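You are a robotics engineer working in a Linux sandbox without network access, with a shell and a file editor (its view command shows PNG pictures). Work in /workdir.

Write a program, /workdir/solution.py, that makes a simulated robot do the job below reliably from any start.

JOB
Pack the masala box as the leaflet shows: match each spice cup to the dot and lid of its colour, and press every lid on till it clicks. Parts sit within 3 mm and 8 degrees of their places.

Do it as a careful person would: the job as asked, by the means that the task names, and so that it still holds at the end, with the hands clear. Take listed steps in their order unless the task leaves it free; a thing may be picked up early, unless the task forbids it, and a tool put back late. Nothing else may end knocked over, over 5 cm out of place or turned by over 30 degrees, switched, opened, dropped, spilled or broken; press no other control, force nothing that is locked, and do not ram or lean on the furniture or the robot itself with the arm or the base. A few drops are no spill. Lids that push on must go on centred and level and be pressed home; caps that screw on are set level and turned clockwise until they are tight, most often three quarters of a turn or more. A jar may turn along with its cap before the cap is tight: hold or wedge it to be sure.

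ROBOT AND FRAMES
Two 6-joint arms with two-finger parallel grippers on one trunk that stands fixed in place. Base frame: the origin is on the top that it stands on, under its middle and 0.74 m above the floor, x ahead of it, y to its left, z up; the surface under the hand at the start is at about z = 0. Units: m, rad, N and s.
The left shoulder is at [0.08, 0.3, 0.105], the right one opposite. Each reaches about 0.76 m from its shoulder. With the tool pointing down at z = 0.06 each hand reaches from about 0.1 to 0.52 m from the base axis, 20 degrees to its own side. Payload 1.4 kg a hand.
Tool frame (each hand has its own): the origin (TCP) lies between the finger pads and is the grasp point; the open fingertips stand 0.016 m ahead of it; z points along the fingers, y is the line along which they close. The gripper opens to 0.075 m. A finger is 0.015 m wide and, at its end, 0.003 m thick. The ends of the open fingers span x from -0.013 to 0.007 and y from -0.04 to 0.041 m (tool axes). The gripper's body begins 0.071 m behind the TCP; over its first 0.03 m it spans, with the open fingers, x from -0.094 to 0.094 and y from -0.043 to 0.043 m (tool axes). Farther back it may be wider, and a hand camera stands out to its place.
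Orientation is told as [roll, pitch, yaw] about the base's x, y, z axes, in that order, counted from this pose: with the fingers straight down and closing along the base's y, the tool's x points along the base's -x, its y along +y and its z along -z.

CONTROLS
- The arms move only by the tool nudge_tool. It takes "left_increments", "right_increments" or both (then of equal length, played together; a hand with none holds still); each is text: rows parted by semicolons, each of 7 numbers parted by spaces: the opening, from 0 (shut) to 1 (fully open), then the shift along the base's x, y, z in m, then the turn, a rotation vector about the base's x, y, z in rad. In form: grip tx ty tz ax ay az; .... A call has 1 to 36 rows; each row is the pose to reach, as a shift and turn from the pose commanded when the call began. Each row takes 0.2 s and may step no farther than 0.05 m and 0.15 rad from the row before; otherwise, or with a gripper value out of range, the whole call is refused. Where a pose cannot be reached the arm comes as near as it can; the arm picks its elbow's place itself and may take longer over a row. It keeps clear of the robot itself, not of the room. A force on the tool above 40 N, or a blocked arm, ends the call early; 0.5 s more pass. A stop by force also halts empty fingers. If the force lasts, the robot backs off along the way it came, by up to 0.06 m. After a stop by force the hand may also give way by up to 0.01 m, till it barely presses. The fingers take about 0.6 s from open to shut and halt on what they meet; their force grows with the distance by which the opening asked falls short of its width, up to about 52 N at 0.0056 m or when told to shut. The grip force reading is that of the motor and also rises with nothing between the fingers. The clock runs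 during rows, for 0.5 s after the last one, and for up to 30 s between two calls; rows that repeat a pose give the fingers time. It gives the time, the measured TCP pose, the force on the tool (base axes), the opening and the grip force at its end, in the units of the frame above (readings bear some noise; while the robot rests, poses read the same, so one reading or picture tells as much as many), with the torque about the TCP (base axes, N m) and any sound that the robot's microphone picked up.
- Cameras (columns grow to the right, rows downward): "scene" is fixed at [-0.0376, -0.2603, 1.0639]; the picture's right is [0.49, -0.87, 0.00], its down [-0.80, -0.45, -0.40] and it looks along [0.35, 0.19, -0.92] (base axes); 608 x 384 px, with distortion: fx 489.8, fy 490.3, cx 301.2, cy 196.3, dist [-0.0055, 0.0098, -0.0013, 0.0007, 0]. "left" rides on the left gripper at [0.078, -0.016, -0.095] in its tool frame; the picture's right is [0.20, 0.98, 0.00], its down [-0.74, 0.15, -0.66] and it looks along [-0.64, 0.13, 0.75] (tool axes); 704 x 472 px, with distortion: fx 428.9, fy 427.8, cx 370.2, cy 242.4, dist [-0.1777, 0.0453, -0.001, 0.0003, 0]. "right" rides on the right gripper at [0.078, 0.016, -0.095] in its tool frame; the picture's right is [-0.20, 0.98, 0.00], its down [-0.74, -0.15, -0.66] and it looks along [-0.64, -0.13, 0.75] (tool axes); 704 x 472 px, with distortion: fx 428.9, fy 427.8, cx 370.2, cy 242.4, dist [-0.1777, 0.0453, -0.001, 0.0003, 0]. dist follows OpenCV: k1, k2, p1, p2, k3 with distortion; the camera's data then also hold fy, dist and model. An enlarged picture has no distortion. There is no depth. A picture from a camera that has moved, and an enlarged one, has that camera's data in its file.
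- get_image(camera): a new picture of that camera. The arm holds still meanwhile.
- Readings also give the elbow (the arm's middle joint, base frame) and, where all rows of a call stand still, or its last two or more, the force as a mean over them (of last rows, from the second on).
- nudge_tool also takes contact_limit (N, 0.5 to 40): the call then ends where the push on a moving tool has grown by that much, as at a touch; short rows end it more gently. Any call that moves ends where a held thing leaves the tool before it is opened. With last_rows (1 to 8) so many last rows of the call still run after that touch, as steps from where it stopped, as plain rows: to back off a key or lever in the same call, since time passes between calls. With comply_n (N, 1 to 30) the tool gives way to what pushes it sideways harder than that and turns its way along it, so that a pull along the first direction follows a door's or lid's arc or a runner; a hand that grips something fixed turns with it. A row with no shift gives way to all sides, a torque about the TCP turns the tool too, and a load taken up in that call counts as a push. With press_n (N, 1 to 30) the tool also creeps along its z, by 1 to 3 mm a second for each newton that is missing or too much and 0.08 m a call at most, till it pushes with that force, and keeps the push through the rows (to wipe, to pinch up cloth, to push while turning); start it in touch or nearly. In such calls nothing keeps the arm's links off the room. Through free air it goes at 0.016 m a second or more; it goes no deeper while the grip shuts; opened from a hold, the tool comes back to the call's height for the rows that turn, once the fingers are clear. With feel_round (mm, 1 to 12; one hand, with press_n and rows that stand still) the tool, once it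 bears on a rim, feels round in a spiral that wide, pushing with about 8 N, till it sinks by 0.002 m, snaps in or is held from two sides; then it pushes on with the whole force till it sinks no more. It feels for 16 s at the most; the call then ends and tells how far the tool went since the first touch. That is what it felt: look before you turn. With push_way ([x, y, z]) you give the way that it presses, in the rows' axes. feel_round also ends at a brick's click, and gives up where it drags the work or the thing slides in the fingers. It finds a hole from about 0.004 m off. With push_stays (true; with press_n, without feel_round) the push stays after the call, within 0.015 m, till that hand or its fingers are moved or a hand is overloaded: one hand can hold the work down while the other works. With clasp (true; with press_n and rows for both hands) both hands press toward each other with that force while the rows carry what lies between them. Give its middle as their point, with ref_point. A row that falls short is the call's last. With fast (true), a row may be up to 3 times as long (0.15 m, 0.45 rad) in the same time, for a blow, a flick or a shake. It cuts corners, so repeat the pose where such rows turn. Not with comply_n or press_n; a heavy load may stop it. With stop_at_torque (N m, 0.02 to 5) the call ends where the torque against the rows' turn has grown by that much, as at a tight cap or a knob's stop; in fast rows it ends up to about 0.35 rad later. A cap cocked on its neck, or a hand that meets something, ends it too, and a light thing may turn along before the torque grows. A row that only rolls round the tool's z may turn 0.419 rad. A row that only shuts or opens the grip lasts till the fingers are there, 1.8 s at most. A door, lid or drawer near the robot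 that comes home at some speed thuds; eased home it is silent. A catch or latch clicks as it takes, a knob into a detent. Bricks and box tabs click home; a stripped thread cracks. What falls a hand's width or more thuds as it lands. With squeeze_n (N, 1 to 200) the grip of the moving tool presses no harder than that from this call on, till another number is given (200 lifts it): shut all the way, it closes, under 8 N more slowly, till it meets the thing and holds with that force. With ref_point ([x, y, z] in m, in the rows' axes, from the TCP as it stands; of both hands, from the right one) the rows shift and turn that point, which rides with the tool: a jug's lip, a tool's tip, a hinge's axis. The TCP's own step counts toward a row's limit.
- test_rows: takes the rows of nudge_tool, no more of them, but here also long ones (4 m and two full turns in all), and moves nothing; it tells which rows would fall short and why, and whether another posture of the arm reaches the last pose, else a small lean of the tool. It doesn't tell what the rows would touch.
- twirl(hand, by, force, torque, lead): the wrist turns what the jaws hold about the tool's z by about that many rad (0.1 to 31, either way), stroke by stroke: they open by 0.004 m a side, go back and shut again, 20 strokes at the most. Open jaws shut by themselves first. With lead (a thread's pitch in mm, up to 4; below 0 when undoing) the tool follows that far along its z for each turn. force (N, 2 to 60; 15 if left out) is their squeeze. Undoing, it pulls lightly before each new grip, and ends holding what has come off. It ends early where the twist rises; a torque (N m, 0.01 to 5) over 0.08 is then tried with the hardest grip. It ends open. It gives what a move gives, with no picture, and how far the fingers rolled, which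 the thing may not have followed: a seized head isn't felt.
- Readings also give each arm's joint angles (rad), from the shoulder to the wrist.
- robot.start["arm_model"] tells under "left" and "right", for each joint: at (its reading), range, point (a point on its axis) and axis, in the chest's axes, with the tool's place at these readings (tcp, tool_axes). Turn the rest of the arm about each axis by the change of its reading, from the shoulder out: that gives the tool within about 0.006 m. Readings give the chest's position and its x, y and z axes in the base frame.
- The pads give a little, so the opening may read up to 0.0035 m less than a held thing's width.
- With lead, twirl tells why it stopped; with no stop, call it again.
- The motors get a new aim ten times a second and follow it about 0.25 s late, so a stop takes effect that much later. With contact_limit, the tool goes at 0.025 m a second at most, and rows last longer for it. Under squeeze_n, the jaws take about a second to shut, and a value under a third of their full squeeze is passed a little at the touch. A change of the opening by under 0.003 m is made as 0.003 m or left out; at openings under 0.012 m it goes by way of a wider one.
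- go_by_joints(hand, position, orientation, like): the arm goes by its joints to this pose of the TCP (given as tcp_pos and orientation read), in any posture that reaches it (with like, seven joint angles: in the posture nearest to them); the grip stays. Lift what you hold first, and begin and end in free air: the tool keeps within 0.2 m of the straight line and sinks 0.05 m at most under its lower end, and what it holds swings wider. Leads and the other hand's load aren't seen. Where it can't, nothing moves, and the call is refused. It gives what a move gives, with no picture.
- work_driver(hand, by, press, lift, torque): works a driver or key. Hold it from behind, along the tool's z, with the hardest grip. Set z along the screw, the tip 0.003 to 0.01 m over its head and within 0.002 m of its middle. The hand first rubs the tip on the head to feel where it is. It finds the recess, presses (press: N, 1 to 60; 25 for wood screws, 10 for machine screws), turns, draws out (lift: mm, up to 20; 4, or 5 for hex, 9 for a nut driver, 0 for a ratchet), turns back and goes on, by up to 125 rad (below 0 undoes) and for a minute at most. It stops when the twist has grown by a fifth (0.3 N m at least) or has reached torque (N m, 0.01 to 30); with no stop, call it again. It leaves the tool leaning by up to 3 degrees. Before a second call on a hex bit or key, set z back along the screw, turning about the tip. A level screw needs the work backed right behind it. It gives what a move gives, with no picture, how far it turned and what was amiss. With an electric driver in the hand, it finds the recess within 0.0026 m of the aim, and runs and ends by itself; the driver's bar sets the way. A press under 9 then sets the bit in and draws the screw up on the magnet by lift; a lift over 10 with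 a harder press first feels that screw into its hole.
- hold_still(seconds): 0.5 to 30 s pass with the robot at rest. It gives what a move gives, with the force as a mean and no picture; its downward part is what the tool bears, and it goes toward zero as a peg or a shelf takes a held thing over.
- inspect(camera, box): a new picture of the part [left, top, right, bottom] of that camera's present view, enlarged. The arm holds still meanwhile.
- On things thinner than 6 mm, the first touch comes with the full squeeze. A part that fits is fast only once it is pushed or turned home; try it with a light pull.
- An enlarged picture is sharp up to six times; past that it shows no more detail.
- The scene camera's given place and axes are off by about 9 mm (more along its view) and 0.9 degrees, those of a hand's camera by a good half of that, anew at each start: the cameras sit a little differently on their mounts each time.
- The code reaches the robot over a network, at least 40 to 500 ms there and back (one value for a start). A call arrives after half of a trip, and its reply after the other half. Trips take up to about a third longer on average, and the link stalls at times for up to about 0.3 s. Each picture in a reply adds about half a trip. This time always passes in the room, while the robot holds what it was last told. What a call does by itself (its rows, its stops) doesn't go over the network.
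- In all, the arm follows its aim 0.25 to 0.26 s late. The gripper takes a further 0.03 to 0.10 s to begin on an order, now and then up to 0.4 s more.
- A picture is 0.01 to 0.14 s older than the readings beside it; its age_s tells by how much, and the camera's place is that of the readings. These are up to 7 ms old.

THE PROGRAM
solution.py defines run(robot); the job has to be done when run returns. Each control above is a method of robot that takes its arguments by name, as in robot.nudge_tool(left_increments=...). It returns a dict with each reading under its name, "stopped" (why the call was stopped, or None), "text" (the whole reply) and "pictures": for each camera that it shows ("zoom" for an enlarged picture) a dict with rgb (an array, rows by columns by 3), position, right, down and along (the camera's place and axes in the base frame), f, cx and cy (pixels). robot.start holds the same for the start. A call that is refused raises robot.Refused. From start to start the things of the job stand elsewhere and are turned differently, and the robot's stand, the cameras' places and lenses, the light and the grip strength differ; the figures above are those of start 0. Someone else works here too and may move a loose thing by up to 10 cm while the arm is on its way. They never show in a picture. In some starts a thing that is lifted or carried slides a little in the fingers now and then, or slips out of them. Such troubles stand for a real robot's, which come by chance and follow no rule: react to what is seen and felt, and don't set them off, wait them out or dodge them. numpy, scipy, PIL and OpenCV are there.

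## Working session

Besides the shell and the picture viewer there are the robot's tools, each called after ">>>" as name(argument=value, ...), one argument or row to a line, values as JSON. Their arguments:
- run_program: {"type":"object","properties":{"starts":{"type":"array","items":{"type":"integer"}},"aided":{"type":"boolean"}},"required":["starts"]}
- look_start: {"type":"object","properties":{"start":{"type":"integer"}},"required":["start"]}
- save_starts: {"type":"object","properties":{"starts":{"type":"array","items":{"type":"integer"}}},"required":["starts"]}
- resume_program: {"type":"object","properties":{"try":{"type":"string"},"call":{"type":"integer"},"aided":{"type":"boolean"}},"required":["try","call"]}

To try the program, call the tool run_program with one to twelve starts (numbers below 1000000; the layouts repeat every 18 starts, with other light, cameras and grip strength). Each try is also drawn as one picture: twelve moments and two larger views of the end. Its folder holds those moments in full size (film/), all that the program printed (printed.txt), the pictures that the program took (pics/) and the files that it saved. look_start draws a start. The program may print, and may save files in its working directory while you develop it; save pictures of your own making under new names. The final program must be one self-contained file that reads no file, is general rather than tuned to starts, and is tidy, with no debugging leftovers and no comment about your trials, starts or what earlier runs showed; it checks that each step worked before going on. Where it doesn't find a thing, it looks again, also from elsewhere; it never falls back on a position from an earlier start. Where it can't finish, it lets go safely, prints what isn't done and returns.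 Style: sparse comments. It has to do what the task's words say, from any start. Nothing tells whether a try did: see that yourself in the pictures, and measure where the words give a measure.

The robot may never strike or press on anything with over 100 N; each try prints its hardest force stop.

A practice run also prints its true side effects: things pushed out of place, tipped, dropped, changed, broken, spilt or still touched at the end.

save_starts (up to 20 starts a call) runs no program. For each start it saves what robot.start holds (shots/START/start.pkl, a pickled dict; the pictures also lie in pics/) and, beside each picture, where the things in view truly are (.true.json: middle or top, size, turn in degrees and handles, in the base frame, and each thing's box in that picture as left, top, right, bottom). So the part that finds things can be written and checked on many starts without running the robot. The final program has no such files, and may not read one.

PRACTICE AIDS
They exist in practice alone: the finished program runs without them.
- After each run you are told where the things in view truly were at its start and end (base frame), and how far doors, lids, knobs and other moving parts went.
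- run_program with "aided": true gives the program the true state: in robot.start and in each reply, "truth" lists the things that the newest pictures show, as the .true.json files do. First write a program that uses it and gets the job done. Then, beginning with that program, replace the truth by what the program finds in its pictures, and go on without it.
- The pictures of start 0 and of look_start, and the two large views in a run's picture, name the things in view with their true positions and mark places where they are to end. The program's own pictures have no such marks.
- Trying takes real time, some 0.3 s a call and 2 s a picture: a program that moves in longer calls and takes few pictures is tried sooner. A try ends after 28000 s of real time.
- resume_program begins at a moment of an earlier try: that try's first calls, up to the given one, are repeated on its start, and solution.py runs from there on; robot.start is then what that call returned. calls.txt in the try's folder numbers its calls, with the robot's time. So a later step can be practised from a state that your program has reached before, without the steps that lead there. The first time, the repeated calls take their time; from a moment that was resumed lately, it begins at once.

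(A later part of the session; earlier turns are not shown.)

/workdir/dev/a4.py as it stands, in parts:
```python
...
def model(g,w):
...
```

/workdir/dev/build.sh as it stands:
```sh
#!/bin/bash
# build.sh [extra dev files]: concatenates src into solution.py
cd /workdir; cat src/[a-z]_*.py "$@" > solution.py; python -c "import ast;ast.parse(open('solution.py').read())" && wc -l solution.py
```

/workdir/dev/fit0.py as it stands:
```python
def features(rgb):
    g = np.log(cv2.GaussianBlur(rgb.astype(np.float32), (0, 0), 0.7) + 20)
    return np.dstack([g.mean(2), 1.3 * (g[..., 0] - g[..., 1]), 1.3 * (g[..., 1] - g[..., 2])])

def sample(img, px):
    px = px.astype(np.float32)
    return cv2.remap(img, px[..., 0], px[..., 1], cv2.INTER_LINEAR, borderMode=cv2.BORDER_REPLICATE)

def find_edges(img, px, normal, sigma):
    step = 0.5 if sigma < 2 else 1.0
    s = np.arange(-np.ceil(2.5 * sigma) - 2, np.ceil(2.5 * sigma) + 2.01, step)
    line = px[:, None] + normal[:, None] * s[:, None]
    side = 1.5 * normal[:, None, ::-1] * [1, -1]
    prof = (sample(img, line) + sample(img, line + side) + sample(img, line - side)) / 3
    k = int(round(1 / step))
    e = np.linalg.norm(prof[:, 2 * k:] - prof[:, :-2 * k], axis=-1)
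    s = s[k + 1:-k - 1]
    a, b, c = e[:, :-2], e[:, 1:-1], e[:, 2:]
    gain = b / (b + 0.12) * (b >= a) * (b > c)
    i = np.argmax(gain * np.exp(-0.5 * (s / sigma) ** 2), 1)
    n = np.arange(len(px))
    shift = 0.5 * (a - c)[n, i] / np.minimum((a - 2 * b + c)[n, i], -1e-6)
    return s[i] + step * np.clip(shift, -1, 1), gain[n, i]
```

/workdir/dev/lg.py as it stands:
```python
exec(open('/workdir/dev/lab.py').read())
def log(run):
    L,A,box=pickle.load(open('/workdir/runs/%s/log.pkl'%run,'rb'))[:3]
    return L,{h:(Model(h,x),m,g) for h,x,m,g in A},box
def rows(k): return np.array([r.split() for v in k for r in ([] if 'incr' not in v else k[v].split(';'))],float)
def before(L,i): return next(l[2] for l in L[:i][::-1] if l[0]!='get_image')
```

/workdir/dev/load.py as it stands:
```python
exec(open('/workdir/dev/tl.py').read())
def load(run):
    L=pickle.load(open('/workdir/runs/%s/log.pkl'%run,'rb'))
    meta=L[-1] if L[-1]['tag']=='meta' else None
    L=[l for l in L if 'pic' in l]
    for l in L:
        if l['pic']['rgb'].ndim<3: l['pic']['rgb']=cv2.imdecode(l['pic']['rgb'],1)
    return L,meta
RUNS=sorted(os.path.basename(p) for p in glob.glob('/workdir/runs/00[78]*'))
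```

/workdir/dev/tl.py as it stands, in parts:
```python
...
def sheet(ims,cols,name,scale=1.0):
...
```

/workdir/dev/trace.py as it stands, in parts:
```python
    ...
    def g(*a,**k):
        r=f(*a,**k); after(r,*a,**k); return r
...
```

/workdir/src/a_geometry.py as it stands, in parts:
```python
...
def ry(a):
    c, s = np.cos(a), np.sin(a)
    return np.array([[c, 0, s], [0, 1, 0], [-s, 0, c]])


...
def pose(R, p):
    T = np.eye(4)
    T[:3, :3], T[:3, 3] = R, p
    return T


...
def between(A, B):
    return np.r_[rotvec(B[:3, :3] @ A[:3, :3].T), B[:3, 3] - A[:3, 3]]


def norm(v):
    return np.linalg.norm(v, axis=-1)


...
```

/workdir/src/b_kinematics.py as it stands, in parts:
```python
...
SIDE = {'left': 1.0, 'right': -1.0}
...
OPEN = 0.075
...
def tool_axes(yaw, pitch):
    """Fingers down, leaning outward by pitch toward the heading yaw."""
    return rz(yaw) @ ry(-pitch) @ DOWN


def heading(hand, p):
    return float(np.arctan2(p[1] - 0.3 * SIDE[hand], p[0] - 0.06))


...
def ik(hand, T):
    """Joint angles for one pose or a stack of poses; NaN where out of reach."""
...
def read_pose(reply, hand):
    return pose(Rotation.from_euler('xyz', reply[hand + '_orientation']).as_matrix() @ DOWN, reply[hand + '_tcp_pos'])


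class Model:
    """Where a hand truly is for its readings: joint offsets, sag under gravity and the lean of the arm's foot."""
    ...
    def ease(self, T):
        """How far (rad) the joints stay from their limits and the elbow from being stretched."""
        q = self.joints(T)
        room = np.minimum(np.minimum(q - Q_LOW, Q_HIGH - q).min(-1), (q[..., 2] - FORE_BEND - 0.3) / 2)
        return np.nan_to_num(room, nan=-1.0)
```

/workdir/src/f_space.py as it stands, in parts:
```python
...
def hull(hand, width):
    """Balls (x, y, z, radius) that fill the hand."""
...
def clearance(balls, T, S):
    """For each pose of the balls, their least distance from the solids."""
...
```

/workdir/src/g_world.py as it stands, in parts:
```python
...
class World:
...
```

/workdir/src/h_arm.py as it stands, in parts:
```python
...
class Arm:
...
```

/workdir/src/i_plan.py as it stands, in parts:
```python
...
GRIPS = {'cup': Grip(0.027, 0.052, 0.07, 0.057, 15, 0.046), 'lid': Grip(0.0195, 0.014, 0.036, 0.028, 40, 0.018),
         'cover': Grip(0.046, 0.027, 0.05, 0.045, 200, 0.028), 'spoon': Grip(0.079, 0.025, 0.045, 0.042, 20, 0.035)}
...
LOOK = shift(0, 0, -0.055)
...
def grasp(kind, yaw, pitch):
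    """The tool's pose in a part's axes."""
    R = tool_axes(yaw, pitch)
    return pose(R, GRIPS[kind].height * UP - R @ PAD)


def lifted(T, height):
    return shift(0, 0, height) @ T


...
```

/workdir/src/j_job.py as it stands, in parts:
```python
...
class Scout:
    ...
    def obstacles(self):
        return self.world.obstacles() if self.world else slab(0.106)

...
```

View /workdir/tmp/m.png

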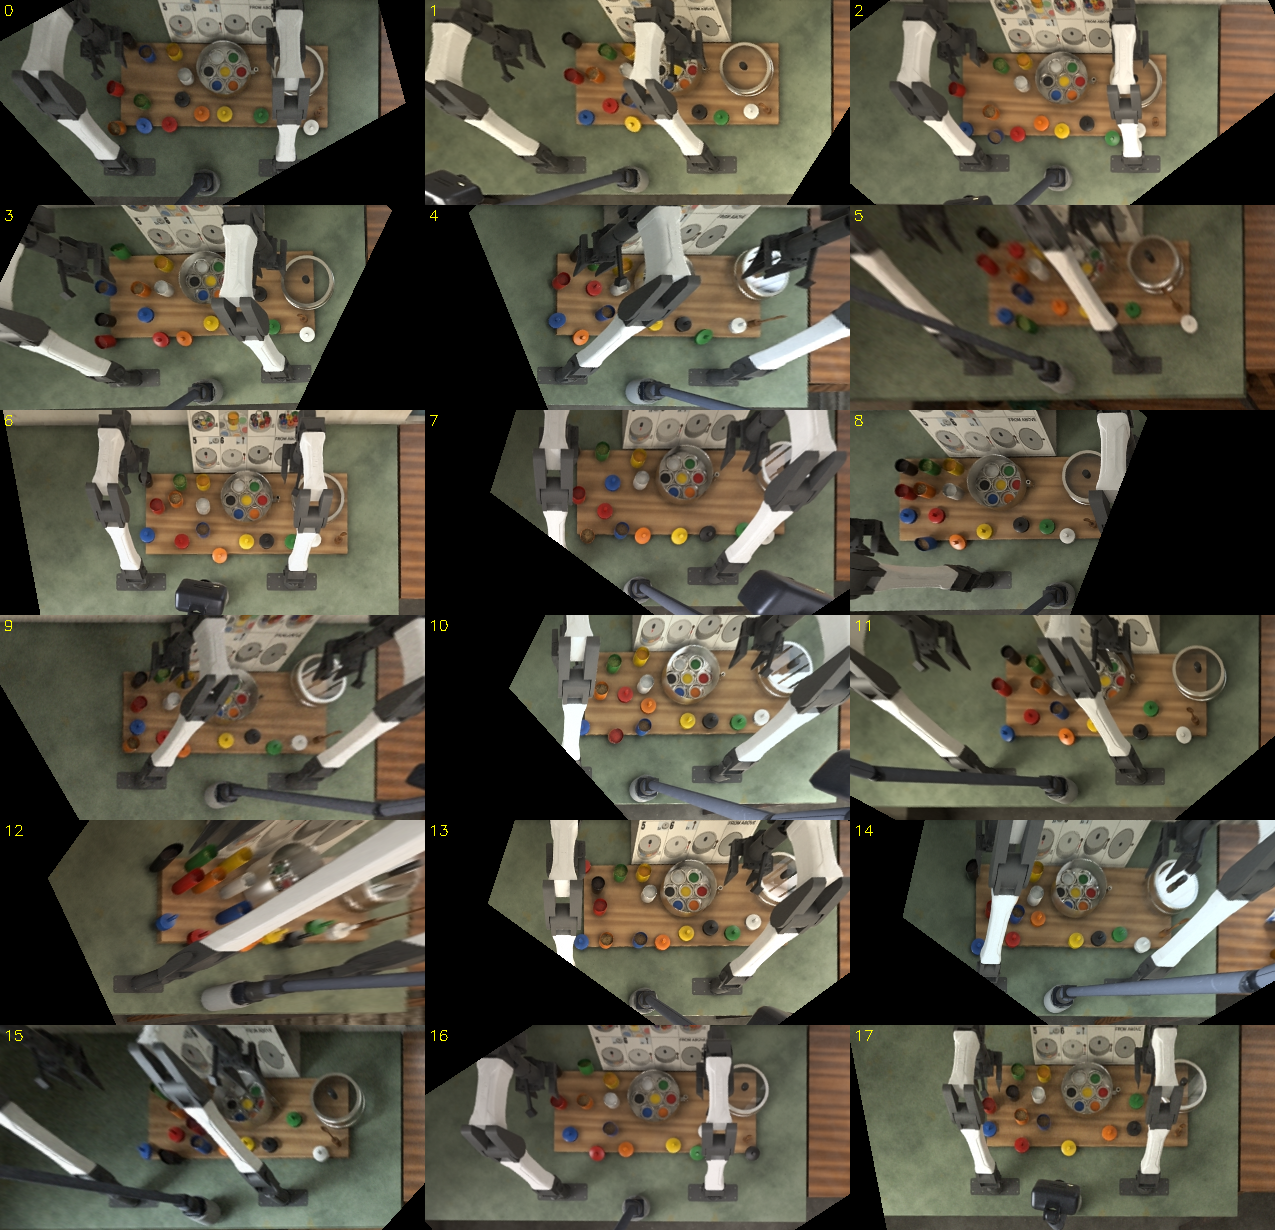

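```bash
cd /workdir && cat > dev/ev6.py <<'E'
exec(open('/workdir/dev/lab.py').read())
W=dict(zip(RUNS,pickle.load(open('/workdir/tmp/worlds.pkl','rb'))))
np.set_printoptions(precision=2,linewidth=200)
for r,n in [('007_start0',('cup','orange')),('008_start2',('cup','blue')),('008_start2',('lid','green')),('008_start3',('cup','green')),('008_start3',('lid','white')),('008_start4',('lid','green')),('008_start4',('lid','orange'))]:
    d=W[r]; w=World(d['box']); w.__dict__.update(d); w.surveyed=True; P=w.loose[n]; S=w.obstacles(n); arm=Arm(None,'left' if P[1,3]>0 else 'right'); g=GRIPS[n[0]]
    print(r,n,P[:3,3],'axis',P[:3,2],'d %.3f'%norm(P[:2,3]-[0.06,0.3*SIDE[arm.hand]]))
    for p in (-30,-20,-10,0,13,26,40):
        T=np.array([P@grasp(n[0],heading(arm.hand,P[:3,3])+t,np.radians(p)) for t in np.radians(np.arange(-120,121,20))])
        e=arm.model.ease(np.array([T,lifted(T,0.018)])).min(0); e2=arm.model.ease(T@LOOK); c=clearance(hull(arm.hand,g.approach),T,S)
        print('  %3d'%p,' '.join('  .  ' if a<0.02 else '%4.0f%s'%(1e3*k,'*' if b<0.02 else ' ') for a,b,k in zip(e,e2,c)))
E
python dev/ev6.py
```

```text
007_start0 ('cup', 'orange') [0.21 0.33 0.01] axis [-0.33  0.09  0.94] d 0.154
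  -30  -61   -25     4    -0    -1     1     5    11    14    12     1    -7   -17 
  -20  -51   -29    -4    -2   -14   -21   -18   -12    -1    13    14    -6   -34 
  -10  -35   -25   -10     4   -18   -35   -33   -27   -15     6    -0   -19   -39 
    0  -28*  -20   -13    -6   -16   -44   -52   -44   -18    -4   -13   -23   -32 
   13   .     .    -19   -19   -20   -49   -77   -48   -24   -19   -18   -17   -17 
   26   .     .     .    -34*  -43*  -50   -85   -51   -33   -27   -21   -13    .  
   40   .     .     .     .    -65*  -79*  -75*   .    -57*  -45*  -29*   .     .  
008_start2 ('cup', 'blue') [0.17 0.24 0.02] axis [-0.47  0.01  0.88] d 0.127
  -30  -38   -20   -18   -21   -22   -22   -20   -13   -10   -17   -28   -51   -78*
  -20  -41   -25   -20   -25   -30   -34   -33   -19   -19   -25   -36   -46*  -63*
  -10  -48   -33   -27   -33   -42   -49   -40   -30   -26   -33   -38   -45*  -61*
    0  -49   -41   -35   -45   -58   -67   -50   -36   -36   -37   -40   -48*   .  
   13  -44   -39   -45   -48   -60   -70*  -62*  -48*  -43*  -40*   .     .     .  
   26  -47   -41   -43   -57*  -62*  -82*  -67*   .     .     .     .     .     .  
   40   .     .     .     .     .     .     .     .     .     .     .     .     .  
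008_start2 ('lid', 'green') [ 0.16 -0.21  0.01] axis [-0.3   0.01  0.95] d 0.135
  -30  -67   -35    -3    16    18    16     4     4    -1    -4    -4   -10   -12 
  -20  -50   -35   -13     9    16     5    -9   -20   -23   -19   -12     0   -24 
  -10  -36   -28   -16    -2     7    -4   -25   -37   -32   -26   -14   -15   -34 
    0   .    -24   -18   -11    -5   -12   -38   -53   -45   -34   -13   -22   -32 
   13   .     .    -22*  -23   -23   -24   -48   -77   -57   -23   -22   -21   -20 
   26   .     .     .    -33*  -43*  -47   -58   -79   -43   -29   -24   -18   -11*
   40   .     .     .     .     .    -77*  -74*   .    -55*  -45*  -33*   .     .  
008_start3 ('cup', 'green') [0.54 0.32 0.01] axis [ 0.5  -0.01  0.87] d 0.480
  -30   .     .     .     .     .     .     .     .     .     .     .     .     .  
  -20   .     .     .     .     .     .     .     .     .     .     .     .     .  
  -10   .     .     .     .     .     .     .     .     .     .     .     .     .  
    0   .     .     .     .     .     .     .     .     .     .     .     .     .  
   13   .     .     .     .     .     .     .     .     .     .     .     .     .  
   26   .     .     .     .     .     .     .     .     .     .     .     .     .  
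   40   .     .     .     .     .     .     .     .     .     .     .     .     .  
008_start3 ('lid', 'white') [ 0.21 -0.39  0.01] axis [-0.33 -0.01  0.94] d 0.177
  -30  -14   -10    -3     7    12    13    -5   -22    -0   -21    -7    -8   -50 
  -20  -28     5    12    12    12    13    -6   -19     5   -19    -7   -17   -49 
  -10  -33    -9    12    12    13    -3   -14   -20     2   -20    -3   -19   -38 
    0  -27   -15    -3     8     9   -17   -31   -25    -2    -8    -6   -17   -27*
   13  -11   -12   -13   -14   -15   -24   -49   -37   -15   -14   -13   -12*   .  
   26   .     -5   -18   -30   -38   -44   -59   -48   -42   -29   -14*   .     .  
   40   .     .    -19*  -45   -60   -71*  -79   -84   -64*  -31*   .     .     .  
008_start4 ('lid', 'green') [ 0.22 -0.24  0.01] axis [-0.4  -0.    0.91] d 0.169
  -30  -70   -33     1    13    15    18    14     8     3     0     0   -10   -19 
  -20  -73   -45   -16    10    15     7    -6   -15   -18   -14    -4    -8   -36 
  -10  -55   -43   -25    -7     8    -3   -22   -35   -33   -19    -7   -26   -49 
    0  -42*  -36   -28   -19   -12    -8   -35   -51   -41   -16   -23   -34   -45 
   13   .     .    -32   -33   -34   -34   -47   -66   -38   -33   -32   -31   -31 
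   26   .     .     .    -47*  -58   -61   -60   -68   -51   -45   -37   -28*   .  
   40   .     .     .     .    -72*  -98*   .     .    -79*  -66*  -45*   .     .  
008_start4 ('lid', 'orange') [0.21 0.24 0.01] axis [-0.31 -0.    0.95] d 0.162
  -30  -24    -7   -10    -1    -8     6    -1    12    15    10    11   -14   -53 
  -20  -41   -10     1    -4   -10   -10    -3     9    15    13     2   -26   -55 
  -10  -45   -23    -2    -8   -24   -31   -22    -5    15     8    -9   -28   -44 
    0  -36   -26   -15    -5   -31   -47   -39   -14     1    -7   -16   -25   -33 
   13  -20   -21   -22   -23   -27   -60   -55   -24   -24   -23   -22   -21*   .  
   26   .    -15*  -26   -35   -41   -61   -66   -50   -48   -39   -26*   .     .  
   40   .     .     .    -52*  -65*   .     .    -83*  -73*   .     .     .     .  
```

```bash
cd /workdir && cat > dev/e5.py <<'E'
def run(robot):
    import pickle
    rng=np.random.default_rng(1); out=[]; h='left'; T0=read_pose(robot.start,h)
    while len(out)<260:
        d=rng.uniform(0.09,0.2); az=rng.uniform(-0.9,0.9); p=np.array([0.06+d*np.cos(az),0.3+d*np.sin(az),rng.uniform(0.02,0.09)])
        T=pose(ry(-rng.uniform(0,0.5))@tool_axes(az+rng.uniform(-1.7,1.7),rng.uniform(-0.5,0.3)),p)
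        if Model(h).ease(T)<0.05: continue
        c=clearance(hull(h,OPEN),T,np.array([[0.06,0.3,0,0,0,1,0.07,0,0.16,0]]))
        if not -0.06<c<0.015: continue
        x=between(T0,T); r=robot.test_rows(left_increments=' '.join('%.5f'%v for v in (1,*x[3:],*x[:3])))
        out.append((T,c,r['text']))
    pickle.dump(out,open('t.pkl','wb')); 
    for o in out[:3]: print(o[2][-300:])
E
dev/build.sh dev/e5.py; python - <<'E'
exec(open('/workdir/dev/lg.py').read())
fs=sorted(glob.glob('/workdir/runs/009_start8/pics/*.png')); print([os.path.basename(f) for f in fs[-8:]])
sheet([cv2.imread(f)[...,::-1] for f in [fs[-1],fs[-3],fs[-17],fs[-18]]],2,'m',0.9)
E
```

```text
1297 solution.py
['275_left.png', '282_left.png', '292_left.png', '301_left.png', '313_left.png', '322_left.png', '330_left.png', '342_left.png']
```

>>> run_program(
  starts=[0],
)

```text
start 0: the program ran to its end; ended at 30 s after 260 calls; force stops 0; side effects: none; picture: runs/010_start0/film.png
truly, at the start (base frame, m): turmeric cup middle [0.495, 0.119, 0.03], turned -111.0 degrees; chilli cup middle [0.354, 0.342, 0.026], turned 5.0 degrees; fennel cup middle [0.303, 0.238, 0.03], turned 50.0 degrees; salt cup middle [0.402, 0.075, 0.03], turned 14.0 degrees; mustard cup middle [0.534, 0.294, 0.03], turned -78.0 degrees; cumin cup middle [0.486, 0.22, 0.03], turned 98.0 degrees; coriander cup middle [0.205, 0.335, 0.025], turned 128.0 degrees; spice spoon middle [0.271, -0.43, 0.059], turned -90.0 degrees; spice cup lid middle [0.265, -0.07, 0.025], turned -90.0 degrees; spice cup lid middle [0.223, 0.141, 0.025], turned -78.0 degrees; spice cup lid middle [0.26, -0.21, 0.025], turned -131.0 degrees; spice cup lid middle [0.214, -0.405, 0.024], turned -172.0 degrees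; spice cup lid middle [0.32, 0.093, 0.025], turned -172.0 degrees; spice cup lid middle [0.214, 0.237, 0.024], turned 101.0 degrees; spice cup lid middle [0.265, 0.018, 0.025], turned -90.0 degrees; masala box lid middle [0.428, -0.35, 0.042], turned -90.0 degrees
truly, at the end (base frame, m): turmeric cup middle [0.495, 0.119, 0.03], turned -111.0 degrees; chilli cup middle [0.354, 0.342, 0.026], turned 5.0 degrees; fennel cup middle [0.303, 0.238, 0.03], turned 50.0 degrees; salt cup middle [0.402, 0.075, 0.03], turned 14.0 degrees; mustard cup middle [0.534, 0.294, 0.03], turned -78.0 degrees; cumin cup middle [0.486, 0.22, 0.03], turned 98.0 degrees; coriander cup middle [0.205, 0.335, 0.025], turned 128.0 degrees; spice spoon middle [0.271, -0.43, 0.059], turned -90.0 degrees; spice cup lid middle [0.265, -0.07, 0.025], turned -90.0 degrees; spice cup lid middle [0.223, 0.141, 0.025], turned -78.0 degrees; spice cup lid middle [0.26, -0.21, 0.025], turned -131.0 degrees; spice cup lid middle [0.214, -0.405, 0.024], turned -172.0 degrees; spice cup lid middle [0.32, 0.093, 0.025], turned -172.0 degrees; spice cup lid middle [0.214, 0.237, 0.024], turned 101.0 degrees; spice cup lid middle [0.265, 0.018, 0.025], turned -90.0 degrees; masala box lid middle [0.428, -0.35, 0.042], turned -90.0 degrees
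left hand would fall short: row 1 (row 1: the arm would meet the robot's body; short by 0.065 m and 0.07 rad; another posture of the arm reaches the last pose)
left hand would fall short: row 1 (row 1: the arm would meet the robot's body; short by 0.009 m and 0.035 rad; no clear posture reaches the last pose from here; it does with the tool turned by [-0.192, 0.175, 0.0] rad about the base axes)
left hand would fall short: row 1 (row 1: the arm would meet the robot's body; short by 0.071 m and 0.175 rad; no clear posture reaches the last pose from here; it does with the tool turned by [0.471, 0.157, 0.175] rad about the base axes)
```

View /workdir/tmp/m.png

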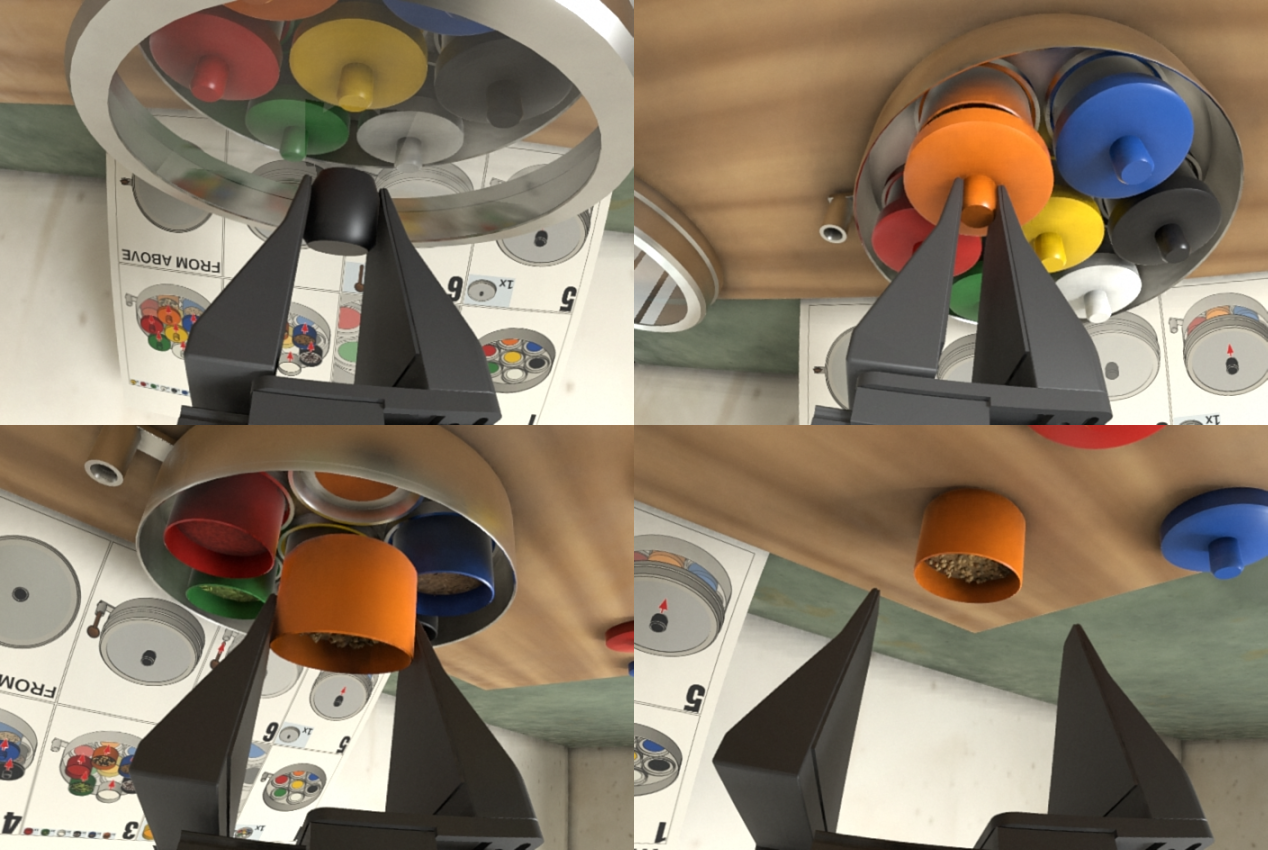

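```bash
cd /workdir && python - <<'E'
exec(open('/workdir/dev/lab.py').read())
O=pickle.load(open('runs/010_start0/t.pkl','rb')); import collections,re
print(collections.Counter(re.sub(r'[-\d.]+','',o[2].split('\n')[-1])[:90] for o in O))
bad=np.array(["meet" in o[2] for o in O]); T=np.array([o[0] for o in O]); print(bad.mean())
R=[]
for wr in (0.04,0.055,0.07,0.1):
  for wz in (-0.17,-0.2):
    B=hull('left',OPEN); B[2]=[-0.044,0,wz,wr]
    for r in (0.035,0.045,0.055,0.065):
      for top in (0.1,0.12,0.14,0.17,0.22,0.3):
        for cx in (0.06,0.07,0.08):
          c=clearance(B,T,np.array([[cx,0.3,0,0,0,1,r,0,top,0]])); R.append((((c<0)!=bad).sum(),((c>0)&bad).sum(),wr,wz,r,top,cx))
R.sort(); print(*R[:8],sep='\n')
_,_,wr,wz,r,top,cx=R[0]; B[2]=[-0.044,0,wz,wr]; c=clearance(B,T,np.array([[cx,0.3,0,0,0,1,r,0,top,0]]))
print('bad',np.sort(c[bad])[-25:]*1e3); print('good',np.sort(c[~bad])[:15]*1e3)
for k in np.where(bad&(c>0.004))[0]: print(c[k].round(3),ik('left',T[k]).round(2),O[k][2].split('short by')[1][:25])
E
```

```text
Counter({"left hand would fall short: row  (row : the arm would meet the robot's body; short by  m a": 148, 'every row is in reach': 112})
0.5692307692307692
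(np.int64(33), np.int64(2), 0.04, -0.2, 0.065, 0.17, 0.06)
(np.int64(34), np.int64(2), 0.04, -0.17, 0.065, 0.17, 0.06)
(np.int64(34), np.int64(2), 0.055, -0.2, 0.065, 0.17, 0.06)
(np.int64(34), np.int64(6), 0.04, -0.2, 0.055, 0.17, 0.07)
(np.int64(35), np.int64(1), 0.04, -0.17, 0.065, 0.22, 0.06)
(np.int64(35), np.int64(1), 0.04, -0.17, 0.065, 0.3, 0.06)
(np.int64(35), np.int64(6), 0.04, -0.17, 0.055, 0.17, 0.07)
(np.int64(35), np.int64(6), 0.055, -0.2, 0.055, 0.17, 0.07)
bad [-11.5998 -11.4894 -11.41   -10.86   -10.1058  -9.8425  -8.1147  -7.9081  -7.6232  -7.4113  -7.1147  -6.8911  -5.7909  -5.1704  -4.911   -3.5031  -2.9958  -2.9434
  -2.3307  -2.1953  -2.0189  -1.3129  -0.4741   1.9067  11.0182]
good [-39.5875 -32.7936 -29.8865 -23.761  -23.6004 -22.0213 -20.2693 -18.5928 -14.9178 -14.617  -14.4073 -13.7827 -13.2575 -12.9482 -11.0356]
0.011 [ 0.97 -0.7   2.75  0.59  2.08  0.55]  0.026 m and 0.087 rad; n
```

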